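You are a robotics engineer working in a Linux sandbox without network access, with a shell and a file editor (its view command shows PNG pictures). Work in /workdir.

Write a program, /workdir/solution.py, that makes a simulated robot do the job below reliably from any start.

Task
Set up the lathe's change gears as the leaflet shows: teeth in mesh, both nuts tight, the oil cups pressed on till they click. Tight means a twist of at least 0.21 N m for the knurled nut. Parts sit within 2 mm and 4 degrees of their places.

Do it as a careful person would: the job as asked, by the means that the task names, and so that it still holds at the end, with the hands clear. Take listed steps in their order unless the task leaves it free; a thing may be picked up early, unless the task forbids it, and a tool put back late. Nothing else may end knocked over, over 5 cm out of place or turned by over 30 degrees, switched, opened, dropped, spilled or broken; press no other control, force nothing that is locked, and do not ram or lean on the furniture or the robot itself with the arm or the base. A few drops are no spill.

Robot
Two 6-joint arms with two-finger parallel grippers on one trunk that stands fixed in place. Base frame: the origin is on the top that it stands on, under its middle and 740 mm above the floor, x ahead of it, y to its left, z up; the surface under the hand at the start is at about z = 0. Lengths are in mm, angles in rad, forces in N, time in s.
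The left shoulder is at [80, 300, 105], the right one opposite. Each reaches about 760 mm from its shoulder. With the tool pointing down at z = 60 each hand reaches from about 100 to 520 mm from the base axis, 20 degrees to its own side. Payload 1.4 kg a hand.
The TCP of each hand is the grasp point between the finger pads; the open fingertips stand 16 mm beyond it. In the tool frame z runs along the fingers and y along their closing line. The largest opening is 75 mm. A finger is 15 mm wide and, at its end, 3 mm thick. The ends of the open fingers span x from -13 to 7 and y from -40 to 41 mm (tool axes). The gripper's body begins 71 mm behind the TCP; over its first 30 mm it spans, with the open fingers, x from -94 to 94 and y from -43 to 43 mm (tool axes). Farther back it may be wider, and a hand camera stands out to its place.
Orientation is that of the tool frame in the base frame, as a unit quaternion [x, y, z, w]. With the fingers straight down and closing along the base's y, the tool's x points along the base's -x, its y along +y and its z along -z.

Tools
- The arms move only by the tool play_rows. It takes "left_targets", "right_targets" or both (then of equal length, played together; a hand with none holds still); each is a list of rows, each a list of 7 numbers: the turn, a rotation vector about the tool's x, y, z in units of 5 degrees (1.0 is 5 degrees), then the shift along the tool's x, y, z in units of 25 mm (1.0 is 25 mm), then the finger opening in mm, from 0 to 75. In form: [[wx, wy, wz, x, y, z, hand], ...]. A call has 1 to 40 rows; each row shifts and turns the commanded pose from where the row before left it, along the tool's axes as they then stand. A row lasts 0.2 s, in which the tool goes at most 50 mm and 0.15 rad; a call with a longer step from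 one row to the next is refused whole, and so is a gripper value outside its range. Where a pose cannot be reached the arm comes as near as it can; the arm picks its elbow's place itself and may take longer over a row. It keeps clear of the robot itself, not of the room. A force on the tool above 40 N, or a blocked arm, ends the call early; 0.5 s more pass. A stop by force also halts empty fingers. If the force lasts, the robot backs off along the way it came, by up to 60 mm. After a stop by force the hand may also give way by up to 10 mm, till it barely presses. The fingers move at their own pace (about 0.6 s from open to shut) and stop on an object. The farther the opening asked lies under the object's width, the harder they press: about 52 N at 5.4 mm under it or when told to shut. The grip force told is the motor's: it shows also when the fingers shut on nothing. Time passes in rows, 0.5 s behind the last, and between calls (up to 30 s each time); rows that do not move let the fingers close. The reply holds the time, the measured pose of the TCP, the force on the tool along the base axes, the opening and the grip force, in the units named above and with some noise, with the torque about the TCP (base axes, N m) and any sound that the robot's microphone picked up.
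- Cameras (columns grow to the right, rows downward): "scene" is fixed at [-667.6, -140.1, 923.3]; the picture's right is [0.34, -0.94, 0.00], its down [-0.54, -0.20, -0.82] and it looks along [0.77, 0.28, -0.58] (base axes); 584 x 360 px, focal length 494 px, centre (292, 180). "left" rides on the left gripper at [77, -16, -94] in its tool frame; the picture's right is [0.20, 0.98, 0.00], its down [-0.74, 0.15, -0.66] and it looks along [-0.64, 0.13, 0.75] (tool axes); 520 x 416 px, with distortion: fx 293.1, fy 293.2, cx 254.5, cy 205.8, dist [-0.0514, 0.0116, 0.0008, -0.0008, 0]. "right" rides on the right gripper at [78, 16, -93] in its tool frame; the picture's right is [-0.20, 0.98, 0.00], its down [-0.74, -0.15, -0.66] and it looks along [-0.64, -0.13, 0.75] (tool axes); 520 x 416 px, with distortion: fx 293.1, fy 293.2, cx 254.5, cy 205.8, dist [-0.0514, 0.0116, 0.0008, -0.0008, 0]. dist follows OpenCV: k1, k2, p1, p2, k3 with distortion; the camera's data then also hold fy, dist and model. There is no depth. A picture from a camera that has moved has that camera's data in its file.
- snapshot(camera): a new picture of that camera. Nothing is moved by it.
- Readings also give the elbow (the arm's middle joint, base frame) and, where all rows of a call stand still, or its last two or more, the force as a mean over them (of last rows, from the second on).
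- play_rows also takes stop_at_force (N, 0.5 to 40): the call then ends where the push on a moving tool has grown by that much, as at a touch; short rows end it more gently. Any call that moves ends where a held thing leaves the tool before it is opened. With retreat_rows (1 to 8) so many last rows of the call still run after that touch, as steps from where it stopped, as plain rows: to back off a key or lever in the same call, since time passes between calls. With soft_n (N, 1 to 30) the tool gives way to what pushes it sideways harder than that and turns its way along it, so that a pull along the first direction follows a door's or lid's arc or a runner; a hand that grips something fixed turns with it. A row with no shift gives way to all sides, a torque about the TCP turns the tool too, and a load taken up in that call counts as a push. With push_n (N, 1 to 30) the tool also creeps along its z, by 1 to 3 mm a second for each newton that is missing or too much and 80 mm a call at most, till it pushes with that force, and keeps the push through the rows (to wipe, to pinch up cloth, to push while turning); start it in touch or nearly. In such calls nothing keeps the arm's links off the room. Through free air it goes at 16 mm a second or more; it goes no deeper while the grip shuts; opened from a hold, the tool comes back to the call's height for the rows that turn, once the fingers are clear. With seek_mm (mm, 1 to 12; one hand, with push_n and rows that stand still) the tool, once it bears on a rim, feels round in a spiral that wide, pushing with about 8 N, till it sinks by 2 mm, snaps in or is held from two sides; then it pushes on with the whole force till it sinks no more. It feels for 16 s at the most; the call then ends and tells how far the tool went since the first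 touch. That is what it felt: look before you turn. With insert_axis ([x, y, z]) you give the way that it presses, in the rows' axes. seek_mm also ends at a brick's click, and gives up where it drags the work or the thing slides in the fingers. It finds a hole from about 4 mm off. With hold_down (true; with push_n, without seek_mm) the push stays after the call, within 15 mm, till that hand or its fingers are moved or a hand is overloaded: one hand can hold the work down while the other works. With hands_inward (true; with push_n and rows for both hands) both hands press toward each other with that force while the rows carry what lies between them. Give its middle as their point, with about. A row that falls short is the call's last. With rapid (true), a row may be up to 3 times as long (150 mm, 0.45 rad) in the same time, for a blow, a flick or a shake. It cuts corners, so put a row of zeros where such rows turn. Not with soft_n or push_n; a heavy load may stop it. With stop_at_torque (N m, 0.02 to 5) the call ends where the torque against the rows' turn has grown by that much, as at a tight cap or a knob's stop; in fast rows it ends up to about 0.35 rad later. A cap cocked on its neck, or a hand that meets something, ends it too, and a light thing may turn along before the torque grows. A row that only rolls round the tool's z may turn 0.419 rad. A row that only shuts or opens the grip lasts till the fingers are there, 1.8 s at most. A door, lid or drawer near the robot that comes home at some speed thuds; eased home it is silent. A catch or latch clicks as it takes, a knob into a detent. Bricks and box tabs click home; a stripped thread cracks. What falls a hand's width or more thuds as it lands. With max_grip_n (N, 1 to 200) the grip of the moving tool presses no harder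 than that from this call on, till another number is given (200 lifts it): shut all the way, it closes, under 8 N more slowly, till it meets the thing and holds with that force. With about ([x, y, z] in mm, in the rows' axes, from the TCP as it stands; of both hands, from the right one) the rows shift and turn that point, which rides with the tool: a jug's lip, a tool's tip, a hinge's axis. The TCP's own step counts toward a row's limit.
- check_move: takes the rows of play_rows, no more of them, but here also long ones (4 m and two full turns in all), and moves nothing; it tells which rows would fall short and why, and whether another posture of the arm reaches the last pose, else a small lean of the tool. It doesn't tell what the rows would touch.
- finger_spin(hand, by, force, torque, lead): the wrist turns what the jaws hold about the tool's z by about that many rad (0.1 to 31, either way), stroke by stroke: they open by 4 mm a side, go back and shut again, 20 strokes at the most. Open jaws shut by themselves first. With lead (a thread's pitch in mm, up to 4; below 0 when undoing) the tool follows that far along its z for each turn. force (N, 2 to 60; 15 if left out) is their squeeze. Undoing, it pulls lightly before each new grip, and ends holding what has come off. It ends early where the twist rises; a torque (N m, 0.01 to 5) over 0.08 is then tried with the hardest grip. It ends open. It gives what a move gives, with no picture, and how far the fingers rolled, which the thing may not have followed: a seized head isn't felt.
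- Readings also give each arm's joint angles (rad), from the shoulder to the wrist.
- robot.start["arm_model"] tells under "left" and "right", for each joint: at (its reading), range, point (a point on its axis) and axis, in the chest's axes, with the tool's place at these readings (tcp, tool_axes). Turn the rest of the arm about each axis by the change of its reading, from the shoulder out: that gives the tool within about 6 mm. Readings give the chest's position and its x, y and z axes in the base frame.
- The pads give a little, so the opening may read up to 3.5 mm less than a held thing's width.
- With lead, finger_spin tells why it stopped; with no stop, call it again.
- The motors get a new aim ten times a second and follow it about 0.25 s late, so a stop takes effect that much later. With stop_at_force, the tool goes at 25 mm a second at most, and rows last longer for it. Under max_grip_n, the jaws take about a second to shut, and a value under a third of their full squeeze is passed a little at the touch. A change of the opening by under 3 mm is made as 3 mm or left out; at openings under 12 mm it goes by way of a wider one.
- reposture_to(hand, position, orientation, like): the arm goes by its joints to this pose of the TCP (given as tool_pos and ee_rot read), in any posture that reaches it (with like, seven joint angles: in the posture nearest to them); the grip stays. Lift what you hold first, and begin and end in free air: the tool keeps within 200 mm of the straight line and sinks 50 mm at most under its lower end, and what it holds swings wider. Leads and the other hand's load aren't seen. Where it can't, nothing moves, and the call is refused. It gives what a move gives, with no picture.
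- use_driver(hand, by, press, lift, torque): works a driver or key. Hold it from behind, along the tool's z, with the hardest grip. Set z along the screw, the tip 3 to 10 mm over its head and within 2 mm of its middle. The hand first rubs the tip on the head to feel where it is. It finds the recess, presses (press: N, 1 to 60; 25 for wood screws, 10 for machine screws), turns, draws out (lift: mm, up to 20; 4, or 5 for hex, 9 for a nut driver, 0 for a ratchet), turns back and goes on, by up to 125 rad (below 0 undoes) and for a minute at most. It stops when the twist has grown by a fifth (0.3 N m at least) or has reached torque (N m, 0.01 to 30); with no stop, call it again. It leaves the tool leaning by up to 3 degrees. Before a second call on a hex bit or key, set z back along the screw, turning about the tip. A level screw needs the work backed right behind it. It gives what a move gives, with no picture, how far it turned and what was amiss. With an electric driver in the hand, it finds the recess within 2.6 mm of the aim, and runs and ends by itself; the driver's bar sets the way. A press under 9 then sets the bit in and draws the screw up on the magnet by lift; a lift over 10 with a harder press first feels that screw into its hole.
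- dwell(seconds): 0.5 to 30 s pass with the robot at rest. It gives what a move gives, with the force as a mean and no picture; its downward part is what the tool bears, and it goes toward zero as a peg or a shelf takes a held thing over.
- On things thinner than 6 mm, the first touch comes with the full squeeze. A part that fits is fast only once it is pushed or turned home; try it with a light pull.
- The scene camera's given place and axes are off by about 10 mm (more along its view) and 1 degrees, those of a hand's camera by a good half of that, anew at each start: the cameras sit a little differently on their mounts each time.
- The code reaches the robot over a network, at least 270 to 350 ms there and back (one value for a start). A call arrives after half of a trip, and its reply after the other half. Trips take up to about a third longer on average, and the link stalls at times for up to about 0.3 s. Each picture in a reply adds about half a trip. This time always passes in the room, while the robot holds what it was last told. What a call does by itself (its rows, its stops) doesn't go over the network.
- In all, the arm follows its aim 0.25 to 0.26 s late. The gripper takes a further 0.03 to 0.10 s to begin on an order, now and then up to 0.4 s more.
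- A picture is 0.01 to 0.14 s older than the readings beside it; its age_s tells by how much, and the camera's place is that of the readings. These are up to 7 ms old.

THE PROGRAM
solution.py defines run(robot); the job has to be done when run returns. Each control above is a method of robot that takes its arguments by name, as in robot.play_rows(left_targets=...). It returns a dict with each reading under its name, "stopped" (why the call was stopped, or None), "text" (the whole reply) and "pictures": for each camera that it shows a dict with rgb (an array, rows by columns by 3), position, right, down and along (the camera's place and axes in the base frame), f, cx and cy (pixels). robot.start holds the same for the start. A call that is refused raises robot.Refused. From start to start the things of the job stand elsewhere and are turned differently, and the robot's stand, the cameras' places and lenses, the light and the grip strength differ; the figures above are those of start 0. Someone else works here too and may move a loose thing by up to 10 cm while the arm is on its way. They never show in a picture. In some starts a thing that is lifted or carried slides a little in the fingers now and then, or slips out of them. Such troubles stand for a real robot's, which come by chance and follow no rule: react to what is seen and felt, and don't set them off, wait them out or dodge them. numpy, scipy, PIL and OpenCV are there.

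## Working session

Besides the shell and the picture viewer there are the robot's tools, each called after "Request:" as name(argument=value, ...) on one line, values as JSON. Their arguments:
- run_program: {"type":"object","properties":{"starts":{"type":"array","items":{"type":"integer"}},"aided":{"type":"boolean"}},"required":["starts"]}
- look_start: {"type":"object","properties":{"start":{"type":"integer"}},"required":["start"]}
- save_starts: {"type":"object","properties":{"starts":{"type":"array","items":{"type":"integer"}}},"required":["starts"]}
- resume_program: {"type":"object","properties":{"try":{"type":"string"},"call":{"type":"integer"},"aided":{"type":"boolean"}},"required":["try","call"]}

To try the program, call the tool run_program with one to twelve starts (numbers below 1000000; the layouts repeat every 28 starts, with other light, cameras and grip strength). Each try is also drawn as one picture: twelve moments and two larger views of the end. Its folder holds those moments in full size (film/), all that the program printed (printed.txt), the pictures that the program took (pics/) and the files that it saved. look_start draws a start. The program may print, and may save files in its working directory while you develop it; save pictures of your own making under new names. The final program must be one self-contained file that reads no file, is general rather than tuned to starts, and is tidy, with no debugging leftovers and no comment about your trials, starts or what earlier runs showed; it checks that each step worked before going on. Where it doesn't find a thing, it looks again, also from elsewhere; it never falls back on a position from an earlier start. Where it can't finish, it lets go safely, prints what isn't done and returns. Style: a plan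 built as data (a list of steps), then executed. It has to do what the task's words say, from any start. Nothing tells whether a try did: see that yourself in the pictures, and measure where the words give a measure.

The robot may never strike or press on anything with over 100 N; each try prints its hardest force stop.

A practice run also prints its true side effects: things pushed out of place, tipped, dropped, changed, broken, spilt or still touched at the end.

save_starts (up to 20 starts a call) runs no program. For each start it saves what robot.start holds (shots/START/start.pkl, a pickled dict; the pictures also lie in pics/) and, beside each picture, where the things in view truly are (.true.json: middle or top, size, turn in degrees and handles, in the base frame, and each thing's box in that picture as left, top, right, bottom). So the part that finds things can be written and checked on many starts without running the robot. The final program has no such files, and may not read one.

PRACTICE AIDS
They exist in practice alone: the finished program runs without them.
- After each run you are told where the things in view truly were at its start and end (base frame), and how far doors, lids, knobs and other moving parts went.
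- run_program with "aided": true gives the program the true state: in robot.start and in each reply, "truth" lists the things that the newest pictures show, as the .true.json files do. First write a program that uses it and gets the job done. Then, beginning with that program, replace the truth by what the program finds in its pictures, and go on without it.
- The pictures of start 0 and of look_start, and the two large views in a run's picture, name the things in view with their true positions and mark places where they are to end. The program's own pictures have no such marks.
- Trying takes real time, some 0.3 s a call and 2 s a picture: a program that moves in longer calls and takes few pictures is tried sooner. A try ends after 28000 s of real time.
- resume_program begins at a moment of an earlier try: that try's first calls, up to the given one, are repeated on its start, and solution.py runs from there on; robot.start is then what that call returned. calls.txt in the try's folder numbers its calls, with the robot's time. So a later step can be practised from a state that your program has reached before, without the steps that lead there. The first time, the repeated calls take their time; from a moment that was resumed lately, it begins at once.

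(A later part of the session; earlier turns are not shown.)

View /workdir/view/r.png

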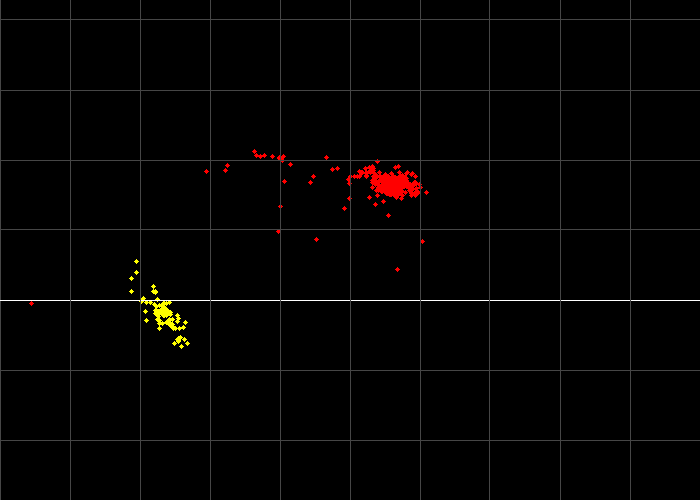

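```bash
cd /workdir && ls && wc -l src/*
```

```text
allt.pkl
bak
build.py
dev
exp
lg.sh
lib.py
log.txt
pics
runs
sheet.py
shots
solution.py
src
start0
summ.py
summ2.py
view
   161 src/01_math.py
   192 src/02_kit.py
   339 src/03_picture.py
    68 src/04_room.py
    46 src/05_belief.py
   244 src/06_arm.py
   324 src/07_bench.py
   118 src/08_route.py
   146 src/09_survey.py
   310 src/10_fetch.py
   336 src/11_fitting.py
    43 src/12_plan.py
  2327 total
```

```bash
cd /workdir && cat src/01_math.py src/02_kit.py src/03_picture.py
```

```text
import contextlib
import functools
import itertools
import re
from dataclasses import dataclass

import cv2
import numpy as np
from scipy.spatial.transform import Rotation

UP = np.array([0.0, 0.0, 1.0])


# ---------------------------------------------------------------- poses

def turn(vector):
    """The rotation matrix of a rotation vector."""
    return cv2.Rodrigues(np.asarray(vector, float))[0]


def turn_of(matrix):
    """The rotation vector of a rotation matrix."""
    return Rotation.from_matrix(matrix).as_rotvec()


def pose(position=(0, 0, 0), rotation=None):
    """A 4 x 4 pose."""
    result = np.eye(4)
    result[:3, 3] = position
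    if rotation is not None:
        result[:3, :3] = rotation
    return result


def upright(x, y, z=0.0, yaw=0.0):
    return pose((x, y, z), turn(UP * yaw))


def inverse(frame):
    return pose(-frame[:3, :3].T @ frame[:3, 3], frame[:3, :3].T)


def apply(frame, points):
    return np.asarray(points, float) @ frame[:3, :3].T + frame[:3, 3]


def twisted(frame, twist):
    """The pose after a turn and a shift (six numbers) in its own axes."""
    return frame @ pose(twist[3:], turn(twist[:3]))


def twist_between(first, second):
    step = inverse(first) @ second
    return np.r_[turn_of(step[:3, :3]), step[:3, 3]]


def shifted(frame, shift):
    return pose(shift) @ frame


def skew(vector):
    return np.cross(np.eye(3), vector)


def adjoint(frame):
    """Takes a twist in the frame's own axes to the axes that the frame is given in."""
    rotation = frame[:3, :3]
    return np.block([[rotation, np.zeros((3, 3))], [skew(frame[:3, 3]) @ rotation, rotation]])


def unit(vectors):
    return vectors / np.maximum(np.linalg.norm(vectors, axis=-1, keepdims=True), 1e-9)


def wrap(angle, period=2 * np.pi):
    return (angle + period / 2) % period - period / 2


def direction(heading):
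    return np.array([np.cos(heading), np.sin(heading), 0.0])


def yaw_of(frame):
    return np.arctan2(frame[1, 0], frame[0, 0])


def lean_of(frame):
    """The angle between the frame's z and the vertical, in degrees."""
    return np.degrees(np.arccos(np.clip(frame[2, 2], -1, 1)))


def hand_axes(heading, tilt):
    """Tool axes with a level closing line, the fingers leaning by tilt toward heading (rad)."""
    return turn(UP * heading) @ turn([0, -tilt, 0]) @ np.diag([-1.0, 1.0, -1.0])


def heading_of(tool):
    return np.arctan2(-tool[0, 1], tool[1, 1])


# ---------------------------------------------------------------- kinematics

class Chain:
    """The six moving joints of one arm, from the robot's own arm model."""

    MOVING = [0, 1, 3, 4, 5, 6]
    SQUARE = np.array([0, 0, np.pi / 2, np.pi / 2, np.pi / 2, 0])

    def __init__(self, model, chest):
        self.home = np.array(model["at"])[self.MOVING]
        self.limits = np.array(model["range"])[self.MOVING]
        self.points = np.array(model["point"])[self.MOVING] + chest
        self.axes = unit(np.array(model["axis"])[self.MOVING])
        self.tool = pose(np.array(model["tcp"]) + chest,
                         Rotation.from_matrix(np.array(model["tool_axes"]).T).as_matrix())
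        tool, points, axes = self.links(self.SQUARE)
        self.base = points[0]
        self.signs = np.sign([axes[0, 2], axes[4, 0], axes[5, 2]])
        wrist = np.array([points[5, 0], self.base[1], points[4, 2]])
        self.wrist_in_tool = apply(inverse(tool), wrist)
        self.square_axes = tool[:3, :3]
        self.shoulder, self.upper, self.fore, self.neck = (
            complex(v[0], v[2]) for v in
            (points[1] - self.base, points[2] - points[1], points[3] - points[2], wrist - points[3]))

    def links(self, q):
        """The tool's pose, and a point and the direction of each joint's axis."""
        frame, points, axes = np.eye(4), [], []
        for point, axis, angle in zip(self.points, self.axes, q - self.home):
            points.append(apply(frame, point))
            axes.append(frame[:3, :3] @ axis)
            rotation = turn(axis * angle)
            frame = frame @ pose(point - rotation @ point, rotation)
        return frame @ self.tool, np.array(points), np.array(axes)

    def forward(self, q):
        return self.links(q)[0]

    def joints(self, tool):
        """The joint angles of a tool pose, limits aside; None if the arm is too short."""
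        wrist = apply(tool, self.wrist_in_tool) - self.base
        swing = np.arctan2(wrist[1], wrist[0])
        r = turn(-UP * swing) @ tool[:3, :3] @ self.square_axes.T
        pitch = np.arctan2(r[0, 2], r[2, 2])
        side, roll = -np.arcsin(np.clip(r[1, 2], -1, 1)), np.arctan2(r[1, 0], r[1, 1])
        reach = complex(np.hypot(*wrist[:2]), wrist[2]) - self.neck * np.exp(-1j * pitch) - self.shoulder
        a, b = abs(self.upper), abs(self.fore)
        bend = (abs(reach) ** 2 - a * a - b * b) / (2 * a * b)
        if abs(bend) > 1:
            return None
        elbow = np.arccos(bend) + np.angle(self.fore / self.upper)
        lift = np.angle((self.upper + self.fore * np.exp(-1j * elbow)) / reach)
        return self.SQUARE + [self.signs[0] * swing, lift, elbow, pitch - lift - elbow,
                              self.signs[1] * side, self.signs[2] * roll]

    def margin(self, q):
        """How far the joints are from their limits and the elbow from straight (rad)."""
        if q is None:
            return -1.0
        straight = self.SQUARE[2] + np.angle(self.fore / self.upper)
        return min((q - self.limits[:, 0]).min(), (self.limits[:, 1] - q).min(), (q[2] - straight) / 3)


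# ---------------------------------------------------------------- the things

@dataclass(frozen=True)
class Kind:
    """The shape of one sort of thing, standing on z = 0 (mm)."""
    name: str
    colour: str
    rounds: tuple = ()      # upright cylinders: x, radius, bottom, top, bore radius
    slab: tuple = ()        # bottom, top, then for each end: x, half width, corner radius
    teeth: int = 0          # cut into the first of the rounds
    grip: tuple = ()        # width between the pads, lowest height for the fingertips
    mass: float = 0.02      # kg

    @property
    def height(self):
        return max([top for _, _, _, top, _ in self.rounds] + list(self.slab[1:2]))

    @property
    def radius(self):
        return float(np.hypot(*self.slab[3][:2])) if self.slab else self.rounds[0][1]

    @property
    def girth(self):
        """The radius of the largest circle inside its outline."""
        return self.slab[3][1] if self.slab else self.radius

    @property
    def middle(self):
        return UP * (self.slab[1] if self.slab else self.height / 2)


MODULE = 2.5
STUDS = {"A": -70.6, "B": -7.6, "C": 55.4}      # along the plate
TIPS = {"A": 105.7, "B": 91.5, "C": 105.7}


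def gear(name, colour, teeth, mass):
    rounds = (0, (teeth + 2) * MODULE / 2 - 0.2, 1, 12.5, 0), (0, 14.9, 12.5, 23.7, 9)
    return Kind(name, colour, rounds, teeth=teeth, grip=(30, 14.5), mass=mass)


def stud(name, neck):
    x, top = STUDS[name], TIPS[name]
    return (x, 15.5, 16.5, 18.7, 0), (x, 5.9, 18.7, 71, 0), (x, 4.9, 71, neck, 0), (x, 3.45, neck, top, 0)


PLATE = Kind("gear plate", "teal", stud("A", 89.6) + stud("B", 81.4) + stud("C", 89.6),
             slab=(1.7, 16.5, (-112.6, 50.5, 20.3), (112.2, 56.8, 30.5)))
BUSHING = Kind("bushing", "bronze", ((0, 13.8, 1, 3.4, 6.1), (0, 8.8, 3.4, 50.8, 6.1)), grip=(17.6, 26), mass=0.06)
STEEL = gear("steel gear", "steel", 18, 0.18)
IRON = gear("iron gear", "black", 32, 0.5)
BRASS = gear("brass gear", "brass", 16, 0.16)
FIBER = gear("fiber gear", "fiber", 34, 0.11)
SPACER = Kind("spacer", "blue", ((0, 13.8, 1, 23.7, 9),), grip=(27.5, 14))
BAR = Kind("tie bar", "red", tuple((x, 5, 8, 8, 5) for x in (-63, 0, 63)),
           slab=(0.8, 8, (-80, 12, 0.1), (80, 12, 0.1)), grip=(24, 1), mass=0.2)
WASHER = Kind("washer", "steel", ((0, 12.9, 1, 3.9, 5.2),), grip=(25.6, -2))
NUT = Kind("knurled nut", "grey", ((0, 15.7, 1, 14.1, 5.1),), grip=(31.2, 3), mass=0.06)
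CUP = Kind("oil cup", "brass", ((0, 6.8, 1, 17.7, 0),), grip=(14, 7))
ROLLING = BUSHING, SPACER, CUP      # these may come to lie on their side
LEAFLET = Kind("leaflet", "white", slab=(-40, 0, (-213, 150, 0.1), (213, 150, 0.1)))
LEAFLET_LEAN = pose((0, 75, 130), turn([np.radians(60), 0, 0]))     # the sheet, from the middle of its foot
MAST = Kind("the robot's mast", "", ((0, 53, 0, 46, 0), (0, 46, 46, 65, 0), (0, 38, 65, 100, 0), (0, 27, 100, 800, 0)))
RACK_TOP = 15.0
RACK = Kind("rack", "", slab=(0, 6, (-160, 23, 0.1), (160, 23, 0.1)))
RIB = Kind("rib of the rack", "", slab=(0, RACK_TOP, (-6, 23, 0.1), (6, 23, 0.1)))


def ring(x, radius, z, angles):
    """Points of a level circle, with its direction at each."""
    cos, sin = np.cos(angles), np.sin(angles)
    return np.c_[x + radius * cos, radius * sin, z + 0 * cos], np.c_[-sin, cos, 0 * cos]


def stroke(start, end, count):
    """Points of a straight edge, with its direction at each."""
    start, end = np.asarray(start, float), np.asarray(end, float)
    along = (np.arange(count)[:, None] + 0.5) / count
    return start + (end - start) * along, np.tile(unit(end - start), (count, 1))


def slab_corners(slab, z):
    corners, (back, front) = [], slab[2:]
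    for quarter, ((x, width, radius), side) in enumerate(((front, 1), (back, 1), (back, -1), (front, -1))):
        angles = (quarter + np.linspace(0.05, 0.95, 7 if radius > 1 else 1)) * np.pi / 2
        corners.append(ring(x - np.sign(x) * radius, radius, z, angles)[0] + [0, side * (width - radius), 0])
    return np.vstack(corners)


def tooth_edges(kind):
    """The flanks and tips of the teeth round the upper face; a tooth points along x."""
    _, tip, _, face, _ = kind.rounds[0]
    middles = np.arange(kind.teeth) * 2 * np.pi / kind.teeth
    edges = [ring(0, tip, face, middles)]
    for side in (1, -1):
        points, across = ring(0, tip - MODULE, face, middles + side * 0.47 * np.pi / kind.teeth)
        edges.append((points, unit(points * [1, 1, 0]) * 0.94 - side * across * 0.34))
    return edges


def outline(kind, eye, teeth):
    """Points and directions of the edges that may show from an eye given in the thing's own frame."""
    edges = tooth_edges(kind) if teeth and kind.teeth else []
    for x, radius, bottom, top, bore in kind.rounds[bool(kind.teeth):]:
        facing = np.arctan2(eye[1], eye[0] - x)
        angles = facing + np.linspace(0, 2 * np.pi, 24 if radius > 6 or bore else 10, endpoint=False)
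        end = top if eye[2] > (top + bottom) / 2 else bottom
        edges.append(ring(x, radius, end, angles))
        if 0 < bore < radius:
            edges.append(ring(x, bore, end, angles))
        if top - bottom > 3:
            edges.append(ring(x, radius, top + bottom - end, angles))
        if top - bottom > 5:
            half = np.arccos(min(0.99, radius / np.hypot(eye[0] - x, eye[1])))
            for foot in ring(x, radius, 0, facing + np.array([half, -half]))[0]:
                edges.append(stroke(foot + UP * bottom, foot + UP * top, int(min(3 + (top - bottom) / 4, 10))))
    for z in kind.slab[:2]:
        corners = slab_corners(kind.slab, z)
        for start, end in zip(corners, np.roll(corners, -1, axis=0)):
            length = np.linalg.norm(end - start)
            if length > 1:
                edges.append(stroke(start, end, int(np.clip(length / 5, 1, 26))))
    return np.vstack([e[0] for e in edges]), np.vstack([e[1] for e in edges])


@functools.cache
def solids(kind):
    """Clouds of points whose hulls make up the thing."""
    angles = np.linspace(0, 2 * np.pi, 16, endpoint=False)
    clouds = [np.vstack([slab_corners(kind.slab, z) for z in kind.slab[:2]])] if kind.slab else []
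    for number, (x, radius, bottom, top, _) in enumerate(() if kind.slab else kind.rounds):
        radius -= 1.5 * bool(kind.teeth and not number)
        clouds.append(np.vstack([ring(x, radius, z, angles)[0] for z in (bottom, top)]))
    return clouds


def stands(frame):
    return frame[2, 2] > 0.7


def lies(frame):
    return abs(frame[2, 2]) <= 0.7


def pointing(frame):
    """The direction in which the top of a lying part points."""
    return np.arctan2(frame[1, 2], frame[0, 2])


def underside(kind, frame):
    """The height of a part's lowest point."""
    return apply(frame, np.vstack(solids(kind)))[:, 2].min() - max(frame[2, 2], 0)


def laid(kind, middle, heading, level=0.0):
    """A round part lying on a level, with its middle over a point and its top toward a heading."""
    droop = (kind.rounds[0][1] - kind.rounds[-1][1]) / kind.height
    frame = pose(middle, turn(UP * heading) @ turn([0, np.pi / 2 + droop, 0])) @ pose(-kind.middle)
    return shifted(frame, UP * (level - underside(kind, frame)))


def end_for_end(kind, frame):
    return frame @ pose(2 * kind.middle, turn([np.pi, 0, 0]))


def crossing(starts, ways, low, high):
    """The stretch of each ray (0 at its start, 1 at its end) that lies between two levels."""
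    ways = np.where(np.abs(ways) < 1e-6, 1e-6, ways)
    first, second = (low - starts) / ways, (high - starts) / ways
    return np.maximum(np.minimum(first, second), 0), np.minimum(np.maximum(first, second), 1)


def hides(kind, frame, points, eye, slack):
    """Which points the thing hides from the eye, when grown by slack."""
    starts, eye = apply(inverse(frame), points), apply(inverse(frame), eye)
    ways, hidden = eye - starts, np.zeros(len(points), bool)
    for number, (x, radius, bottom, top, _) in enumerate(kind.rounds):
        radius -= 2.25 * MODULE * bool(kind.teeth and not number and slack < 0)
        enter, leave = crossing(starts[:, 2], ways[:, 2], bottom - min(slack, 0), top + slack)
        flat, level = starts[:, :2] - [x, 0], ways[:, :2]
        nearest = np.clip(-(flat * level).sum(1) / ((level ** 2).sum(1) + 1e-9), enter, leave)
        hidden |= (leave > enter) & (top > bottom) & (
            np.linalg.norm(flat + nearest[:, None] * level, axis=1) < radius + slack)
    if kind.slab:
        enter, leave = crossing(starts[:, 2], ways[:, 2], kind.slab[0] - min(slack, 0), kind.slab[1] + slack)
        corners = slab_corners(kind.slab, 0)
        outward = unit(np.cross(np.roll(corners, -1, axis=0) - corners, UP))
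        enters, leaves = crossing(starts @ outward.T, ways @ outward.T, -1e4, (corners * outward).sum(1) + slack)
        hidden |= np.minimum(leave, leaves.min(1)) > np.maximum(enter, enters.max(1))
    return hidden


# ---------------------------------------------------------------- pictures

# Ranges of log(red / green), log(blue / green) and log brightness, each less that of the wooden top.
COLOURS = {
    "teal": ((-2, -0.27), (0.08, 0.4), (-1.6, 0.5)),
    "blue": ((-2, -0.19), (0.29, 2), (-2.2, 0.5)),
    "red": ((0.4, 3), (0.03, 0.6), (-2, 0.5)),
    "fiber": ((0.11, 0.42), (-0.2, 0.13), (-2.2, 0.3)),
    "bronze": ((0.13, 0.8), (-3, -0.25), (-2.2, 1)),
    "brass": ((-0.08, 0.26), (-3, -0.25), (-2, 1)),
    "gleam": ((-0.08, 0.8), (-3, -0.17), (0.0, 2)),
    "steel": ((-0.24, -0.04), (0.11, 0.38), (-0.95, 1.5)),
< truncated lines 368-421 >
...el plane; far off if they do not."""
        flat = (np.atleast_2d(pixels) - self.centre) / self.focal
        flat = cv2.undistortPoints(flat[None].astype(np.float64), np.eye(3), self.dist).reshape(-1, 2)
        rays = np.c_[flat, np.ones(len(flat))] @ self.camera[:3, :3].T
        return self.eye + rays * ((z - self.eye[2]) / np.minimum(rays[:, 2], -1e-3))[:, None]

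    def frames(self, points):
        pixels = self.project(points)
        inside = (pixels > 4) & (pixels < np.array(self.clear.shape[::-1]) - 5)
        return inside.all(1) & (self.depth(np.atleast_2d(points)) > 30)

    def shows(self, points):
        inside = self.frames(points)
        column, row = np.round(self.project(points)[inside]).astype(int).T
        inside[inside] = self.clear[row, column]
        return inside

    def cover(self, clouds, grow):
        """Masks the hulls of clouds of points."""
        mask = np.zeros(self.clear.shape, np.uint8)
        for cloud in clouds:
            if (self.depth(cloud) > 10).all():
                cv2.fillConvexPoly(mask, cv2.convexHull(np.round(self.project(cloud)).astype(np.int32)), 1)
        self.clear &= cv2.dilate(mask, np.ones((2 * grow + 1,) * 2, np.uint8)) == 0

    def cover_balls(self, balls):
        mask, depths = np.zeros(self.clear.shape, np.uint8), self.depth(balls[:, :3])
        for pixel, depth, radius in zip(self.project(balls[:, :3]), depths, balls[:, 3]):
            if depth > 1.5 * radius:
                cv2.circle(mask, np.round(pixel).astype(int).tolist(), int(self.focal[0] * radius / depth), 1, -1)
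        self.clear &= mask == 0

    def wood_tint(self):
        """The middle tint of what looks like the wooden top; None if little does."""
        tint = self.tints[::4, ::4][self.clear[::4, ::4]]
        wooden = (tint[:, 0] > 0.02) & (tint[:, 0] < 0.3) & (tint[:, 1] < -0.1) & (tint[:, 1] > -0.5)
        return np.median(tint[wooden], axis=0) if wooden.mean() > 0.15 else None

    def stain(self, colour):
        """How well each pixel agrees with a colour, from 0 to 1."""
        if colour not in self.stains:
            agreement = np.ones(self.clear.shape, np.float32)
            for values, (low, high), soft in zip(np.moveaxis(self.tints - self.wood, 2, 0),
                                                 COLOURS[colour], (0.08, 0.1, 0.3)):
                agreement *= np.clip(np.minimum(values - low, high - values) / soft + 0.5, 0, 1)
            if colour in ("bronze", "brass"):       # with the streaks of glare on them
                agreement = cv2.morphologyEx(np.maximum(agreement, self.stain("gleam")), cv2.MORPH_CLOSE, disc(11))
            self.stains[colour] = agreement
        return self.stains[colour]

    def sample(self, colour, points):
        """How well the picture agrees with a colour at points; 0 where it does not show them."""
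        shown, values = self.shows(points), np.zeros(len(points), np.float32)
        column, row = np.round(self.project(points[shown])).astype(int).T
        values[shown] = self.stain(colour)[row, column]
        return values

    def brightness(self, points):
        column, row = np.round(self.project(points)).astype(int).T
        return self.tints[row, column, 2]

    def edges(self, pixels, normals, reach, brighter=False):
        """The offset along each normal of the most likely edge, and whether there is one."""
        span = np.ceil(reach.max()) + 1
        steps = np.arange(-span, span + 0.1, 0.5)
        places = (pixels[:, None] + steps[None, :, None] * normals[:, None]).astype(np.float32)
        values = cv2.remap(self.sharp if span < 8 else self.soft, places[..., 0], places[..., 1],
                           cv2.INTER_LINEAR, borderMode=cv2.BORDER_REPLICATE)
        change = values[:, 2:] - values[:, :-2]
        slope = np.maximum(change.sum(2), 0) / np.sqrt(3) if brighter else np.linalg.norm(change, axis=2)
        peak = (slope[:, 1:-1] >= slope[:, 2:]) & (slope[:, 1:-1] > slope[:, :-2])
        merit = np.sqrt(slope[:, 1:-1]) * peak * np.exp(-(steps[2:-2] / reach[:, None]) ** 2)
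        best, each = merit.argmax(1) + 1, np.arange(len(pixels))
        before, at, after = (slope[each, best + k] for k in (-1, 0, 1))
        offset = steps[best + 1] + np.clip(0.25 * (before - after) / np.minimum(before - 2 * at + after, -1e-6), -0.5, 0.5)
        return offset, (at > 6) & peak.any(1) & (np.abs(offset) < reach + 0.5)


def match(picture, kind, frame, reach):
    """Slides a thing's silhouette over the pixels of its colour: the best score, and the frame there."""
    clouds = [apply(frame, cloud) for cloud in solids(kind)]
    if min(picture.depth(cloud).min() for cloud in clouds) < 20:
        return 0.0, frame
    hulls = [picture.project(cloud) for cloud in clouds]
    low, high = np.vstack(hulls).min(0), np.vstack(hulls).max(0)
    scale = min(1.0, 48 / (high - low).max())
    rim = int(np.clip(0.14 * (high - low).min() * scale, 2, 5))
    corner = np.floor(low - (rim + 1) / scale)
    size = np.ceil((high - corner) * scale).astype(int) + rim + 2
    inside = np.zeros(size[::-1], np.uint8)
    for hull in hulls:
        cv2.fillConvexPoly(inside, cv2.convexHull(np.round((hull - corner) * scale * 8).astype(np.int32)), 1, shift=3)
    around = cv2.dilate(inside, disc(2 * rim + 1)) - inside
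    room = int(reach * scale * picture.focal[0] / picture.depth(frame[:3, 3])) + 2
    window = np.c_[np.eye(2) * scale, room - corner * scale]
    clear = cv2.warpAffine(picture.clear.astype(np.float32), window, tuple(size + 2 * room))
    stain = cv2.warpAffine(picture.stain(kind.colour), window, tuple(size + 2 * room)) * clear
    inner, outer = (cv2.matchTemplate(stain, part, cv2.TM_CCORR)
                    / np.maximum(cv2.matchTemplate(clear, part, cv2.TM_CCORR), share * part.sum())
                    for part, share in ((inside.astype(np.float32), 0.7), (around.astype(np.float32), 0.3)))
    _, score, _, best = cv2.minMaxLoc(inner - outer)
    middle = apply(frame, kind.middle)
    pixel = picture.project(middle) + (np.array(best) - room) / scale
    return score, shifted(frame, picture.on_level(pixel, middle[2])[0] - middle)


def blots(picture, kind, reach):
    """The places on the table, within reach of the camera, that have a blot of this kind's colour and size."""
    steps = np.arange(-reach, reach + 1, 3.0)
    places = grid(steps, steps, kind.height / 2) + picture.eye * [1, 1, 0]
    plan = picture.sample(kind.colour, places).reshape(len(steps), -1)
    contrast = cv2.GaussianBlur(plan, (0, 0), kind.radius / 7) - cv2.GaussianBlur(plan, (0, 0), kind.radius / 2)
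    peaks = (contrast > 0.18) & (contrast == cv2.dilate(contrast, np.ones((int(kind.radius / 3) * 2 + 3,) * 2)))
    return [upright(x, y) for x, y, _ in places[peaks.ravel()][np.argsort(-contrast[peaks])[:12]]]


def vote(pictures, colour, inside, outside, around, reaches):
    """Places a large thing so that its inside points have its colour and its outside points have not.

    It is sought within reaches (x, y, yaw) of a frame. Returns the best frame and its score.
    """
    points = np.vstack([inside, outside])
    gain = np.r_[np.full(len(inside), 1 / len(inside)), np.full(len(outside), -1 / len(outside))]
    chance = np.r_[np.full(len(inside), 0.3), np.zeros(len(outside))]
    random = np.random.default_rng(0)
    guesses = random.uniform(-1, 1, (4000, 3)) * reaches
    for step in (30, 20, 12, 8, 4, 2, 1):
        flat = (points[:, 0] + 1j * points[:, 1]) * np.exp(1j * guesses[:, 2:]) + guesses[:, :1] + 1j * guesses[:, 1:2]
        places = apply(around, np.c_[flat.real.ravel(), flat.imag.ravel(), np.tile(points[:, 2], len(guesses))])
        scores = np.zeros(len(guesses))
        for picture in pictures:
            values, shown = (each.reshape(flat.shape) for each in (picture.sample(colour, places), picture.shows(places)))
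            scores += ((values - chance) * shown) @ gain
        best = guesses[np.argsort(-scores)[:30]]
        guesses = np.vstack([best] + [best + random.normal(size=best.shape) * [step, step, step / 150] for _ in range(16)])
        guesses = np.clip(guesses, np.negative(reaches), reaches)
    return around @ upright(*best[0, :2], 0, best[0, 2]), scores.max()


def grid(xs, ys, z):
    return np.stack(np.meshgrid(xs, ys, [z], indexing="ij"), axis=-1).reshape(-1, 3).astype(float)


def vote_plate(pictures, around, reach):
    along = np.linspace(-95, 95, 7)
    outside = np.vstack([grid(along, (-72, 72), 8), grid((-130, 130), (-35, 0, 35), 8)])
    return vote(pictures, PLATE.colour, grid(along, (-40, -20, 20, 40), 16.5), outside, around, (reach, reach, 1.7))


def vote_bar(pictures, around, reach):
    along = np.linspace(-72, 72, 8)
    outside = np.vstack([grid(along, (-24, 24), 19), grid((-92, 92), (-6, 0, 6), 19)])
    return vote(pictures, BAR.colour, grid(along, (-7, 7), 22), outside, around, (reach, reach, 1.7))


def vote_leaflet(pictures, around):
    along = np.linspace(-200, 200, 9)
    inside = apply(LEAFLET_LEAN, grid(along, (-140, -90, -30), 0))
    outside = np.vstack([apply(LEAFLET_LEAN, grid((-228, 228), np.linspace(-145, -80, 5), 0)), grid(along, (-15, -40), 0)])
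    return vote(pictures, LEAFLET.colour, inside, outside, around, (200, 100, 0.5))


def nudged(frame, twist):
    """The frame after a turn about its origin and a shift, both in the base's axes."""
    return pose(frame[:3, 3] + twist[3:], turn(twist[:3]) @ frame[:3, :3])


def nudge_between(first, second):
    return np.r_[turn_of(second[:3, :3] @ first[:3, :3].T), second[:3, 3] - first[:3, 3]]


@dataclass
class Fit:
    """Where a picture shows a thing, how surely, and what share of its edges were found."""
    frame: np.ndarray
    information: np.ndarray
    pull: np.ndarray
    quality: float
    count: int


def fit_edges(picture, edges_of, frame, spread, reaches, brighter=False):
    """Moves a frame, within its spread, until its edges lie on those of the picture."""
    start, stiffness = frame, np.linalg.inv(spread)
    for reach in reaches:
        points, directions = edges_of(frame)
        if len(points) < 6:
            return Fit(start, np.zeros((6, 6)), np.zeros(6), 0.0, 0)
        pixels = picture.project(points)
        along = unit(picture.project(points + 0.1 * directions) - pixels)
        normals = np.c_[along[:, 1], -along[:, 0]]
        slopes = np.column_stack([((picture.project(points + 0.1 * axis) - pixels) * normals).sum(1) * 10
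                                  for axis in np.eye(3)])
        slopes = np.c_[np.cross(points - frame[:3, 3], slopes), slopes]
        offsets, found = picture.edges(pixels, normals, np.full(len(points), float(reach)), brighter)
        step, drift = np.zeros(6), nudge_between(start, frame)
        for width in (reach / 2, reach / 3, reach / 4):
            weights = found / (1 + ((offsets - slopes @ step) / width) ** 2) / (0.7 + reach / 5) ** 2
            information = slopes.T @ (weights[:, None] * slopes)
            step = np.linalg.solve(information + stiffness, slopes.T @ (weights * offsets) - stiffness @ drift)
        frame = nudged(frame, step)
    left = offsets - slopes @ step
    return Fit(frame, information, slopes.T @ (weights * left), np.mean(found & (np.abs(left) < 0.7)), len(points))


def fit_thing(picture, kind, frame, spread, reaches, others=(), teeth=False, shows=None):
    """Fits a thing's outline, less what it, the hand and the others (kind, frame) hide."""
    def edges_of(frame):
        points, directions = outline(kind, apply(inverse(frame), picture.eye), teeth)
        points, directions = apply(frame, points), directions @ frame[:3, :3].T
        shown = (shows or picture.shows)(points) & ~hides(kind, frame, points, picture.eye, -0.1)
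        for other, place in others:
            shown[shown] = ~hides(other, place, points[shown], picture.eye, 1.0)
        return points[shown], directions[shown]
    return fit_edges(picture, edges_of, frame, spread, reaches)


def fit_best(picture, kind, starts, spread, reaches, others=(), shows=None):
    """The best fit of a thing from several starting frames; a gear's teeth are fitted last."""
    def best(starts, spread, reaches, teeth):
        fits = [fit_thing(picture, kind, start, spread, reaches, others, teeth, shows) for start in starts]
        return max(fits, key=lambda fit: fit.quality * fit.count / (fit.count + 10))
    fit = best(starts, spread, reaches, False)
    if not kind.teeth:
        return fit
    spin = np.r_[fit.frame[:3, 2], 0, 0, 0] * 0.1
    phases = [fit.frame @ upright(0, 0, 0, phase * 2 * np.pi / kind.teeth) for phase in np.arange(-3, 3) / 6]
    return best(phases, spread + np.outer(spin, spin), (5, 4, 3, 2, 2), True)


def spread_of(lean, yaw, level, height):
    return np.diag(np.array([lean, lean, yaw, level, level, height]) ** 2)


# ---------------------------------------------------------------- the hand in its own camera

FINGER = np.array([(8.2, 2.3, 15.8), (9.1, 6.7, -12.9), (10, 20.7, -48.8), (10, 24, -75), (-46, 0, -75),
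                   (-46.3, 1.4, -35.6), (-5.9, -0.3, 14.1), (6.5, 0, 16.2)])
FINGER_EDGES = ((0, 1, 10), (1, 2, 12), (7, 0, 2), (5, 6, 16), (6, 7, 4))


def finger_corners(gap, side):
    return (FINGER + [0, gap / 2, 0]) * [1, side, 1]


def find_mount(picture, gap):
    """The camera's pose in the frame of the fingers, from a picture whose camera is given in that frame."""
    def edges_of(frame):
        edges = []
        for side, (first, last, count) in itertools.product((1, -1), FINGER_EDGES):
            start, end = finger_corners(gap, side)[[first, last][::side]]
            edges.append(stroke(0.88 * start + 0.12 * end, 0.12 * start + 0.88 * end, count))
        return apply(frame, np.vstack([e[0] for e in edges])), np.vstack([e[1] for e in edges]) @ frame[:3, :3].T
    lever = np.block([[np.eye(3), np.zeros((3, 3))], [skew(picture.eye), np.eye(3)]])
    spread = lever @ spread_of(0.02, 0.02, 12, 12) @ lever.T
    starts = [np.zeros(3)] + [picture.camera[:3, axis] * 8 * way for axis in (0, 1) for way in (1, -1)]
    best = max((fit_edges(picture, edges_of, pose(start), spread, (30, 20, 12, 8, 5, 3, 2, 2), brighter=True)
                for start in starts), key=lambda fit: fit.quality)
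    return inverse(best.frame) @ picture.camera, best.quality


def mask_hand(picture, tool, gap):
    corners = [apply(tool, finger_corners(gap, side)) for side in (1, -1)]
    picture.cover([finger[part] for finger in corners for part in ([0, 1, 5, 6, 7], [1, 2, 3, 4, 5])], grow=3)
    picture.clear[picture.clear.shape[0] * 5 // 6:] = False


def before_fingers(points, eye, gap):
    """Which points (tool frame) lie in front of the fingers or in sight between them."""
    share = np.maximum((11 - points[:, 0]) / (eye[0] - points[:, 0]), 0)
    passing = points[:, 1] + share * (eye[1] - points[:, 1])
    return (points[:, 0] > 11) | (np.maximum(np.abs(points[:, 1]), np.abs(passing)) < gap / 2 - 0.5)
```

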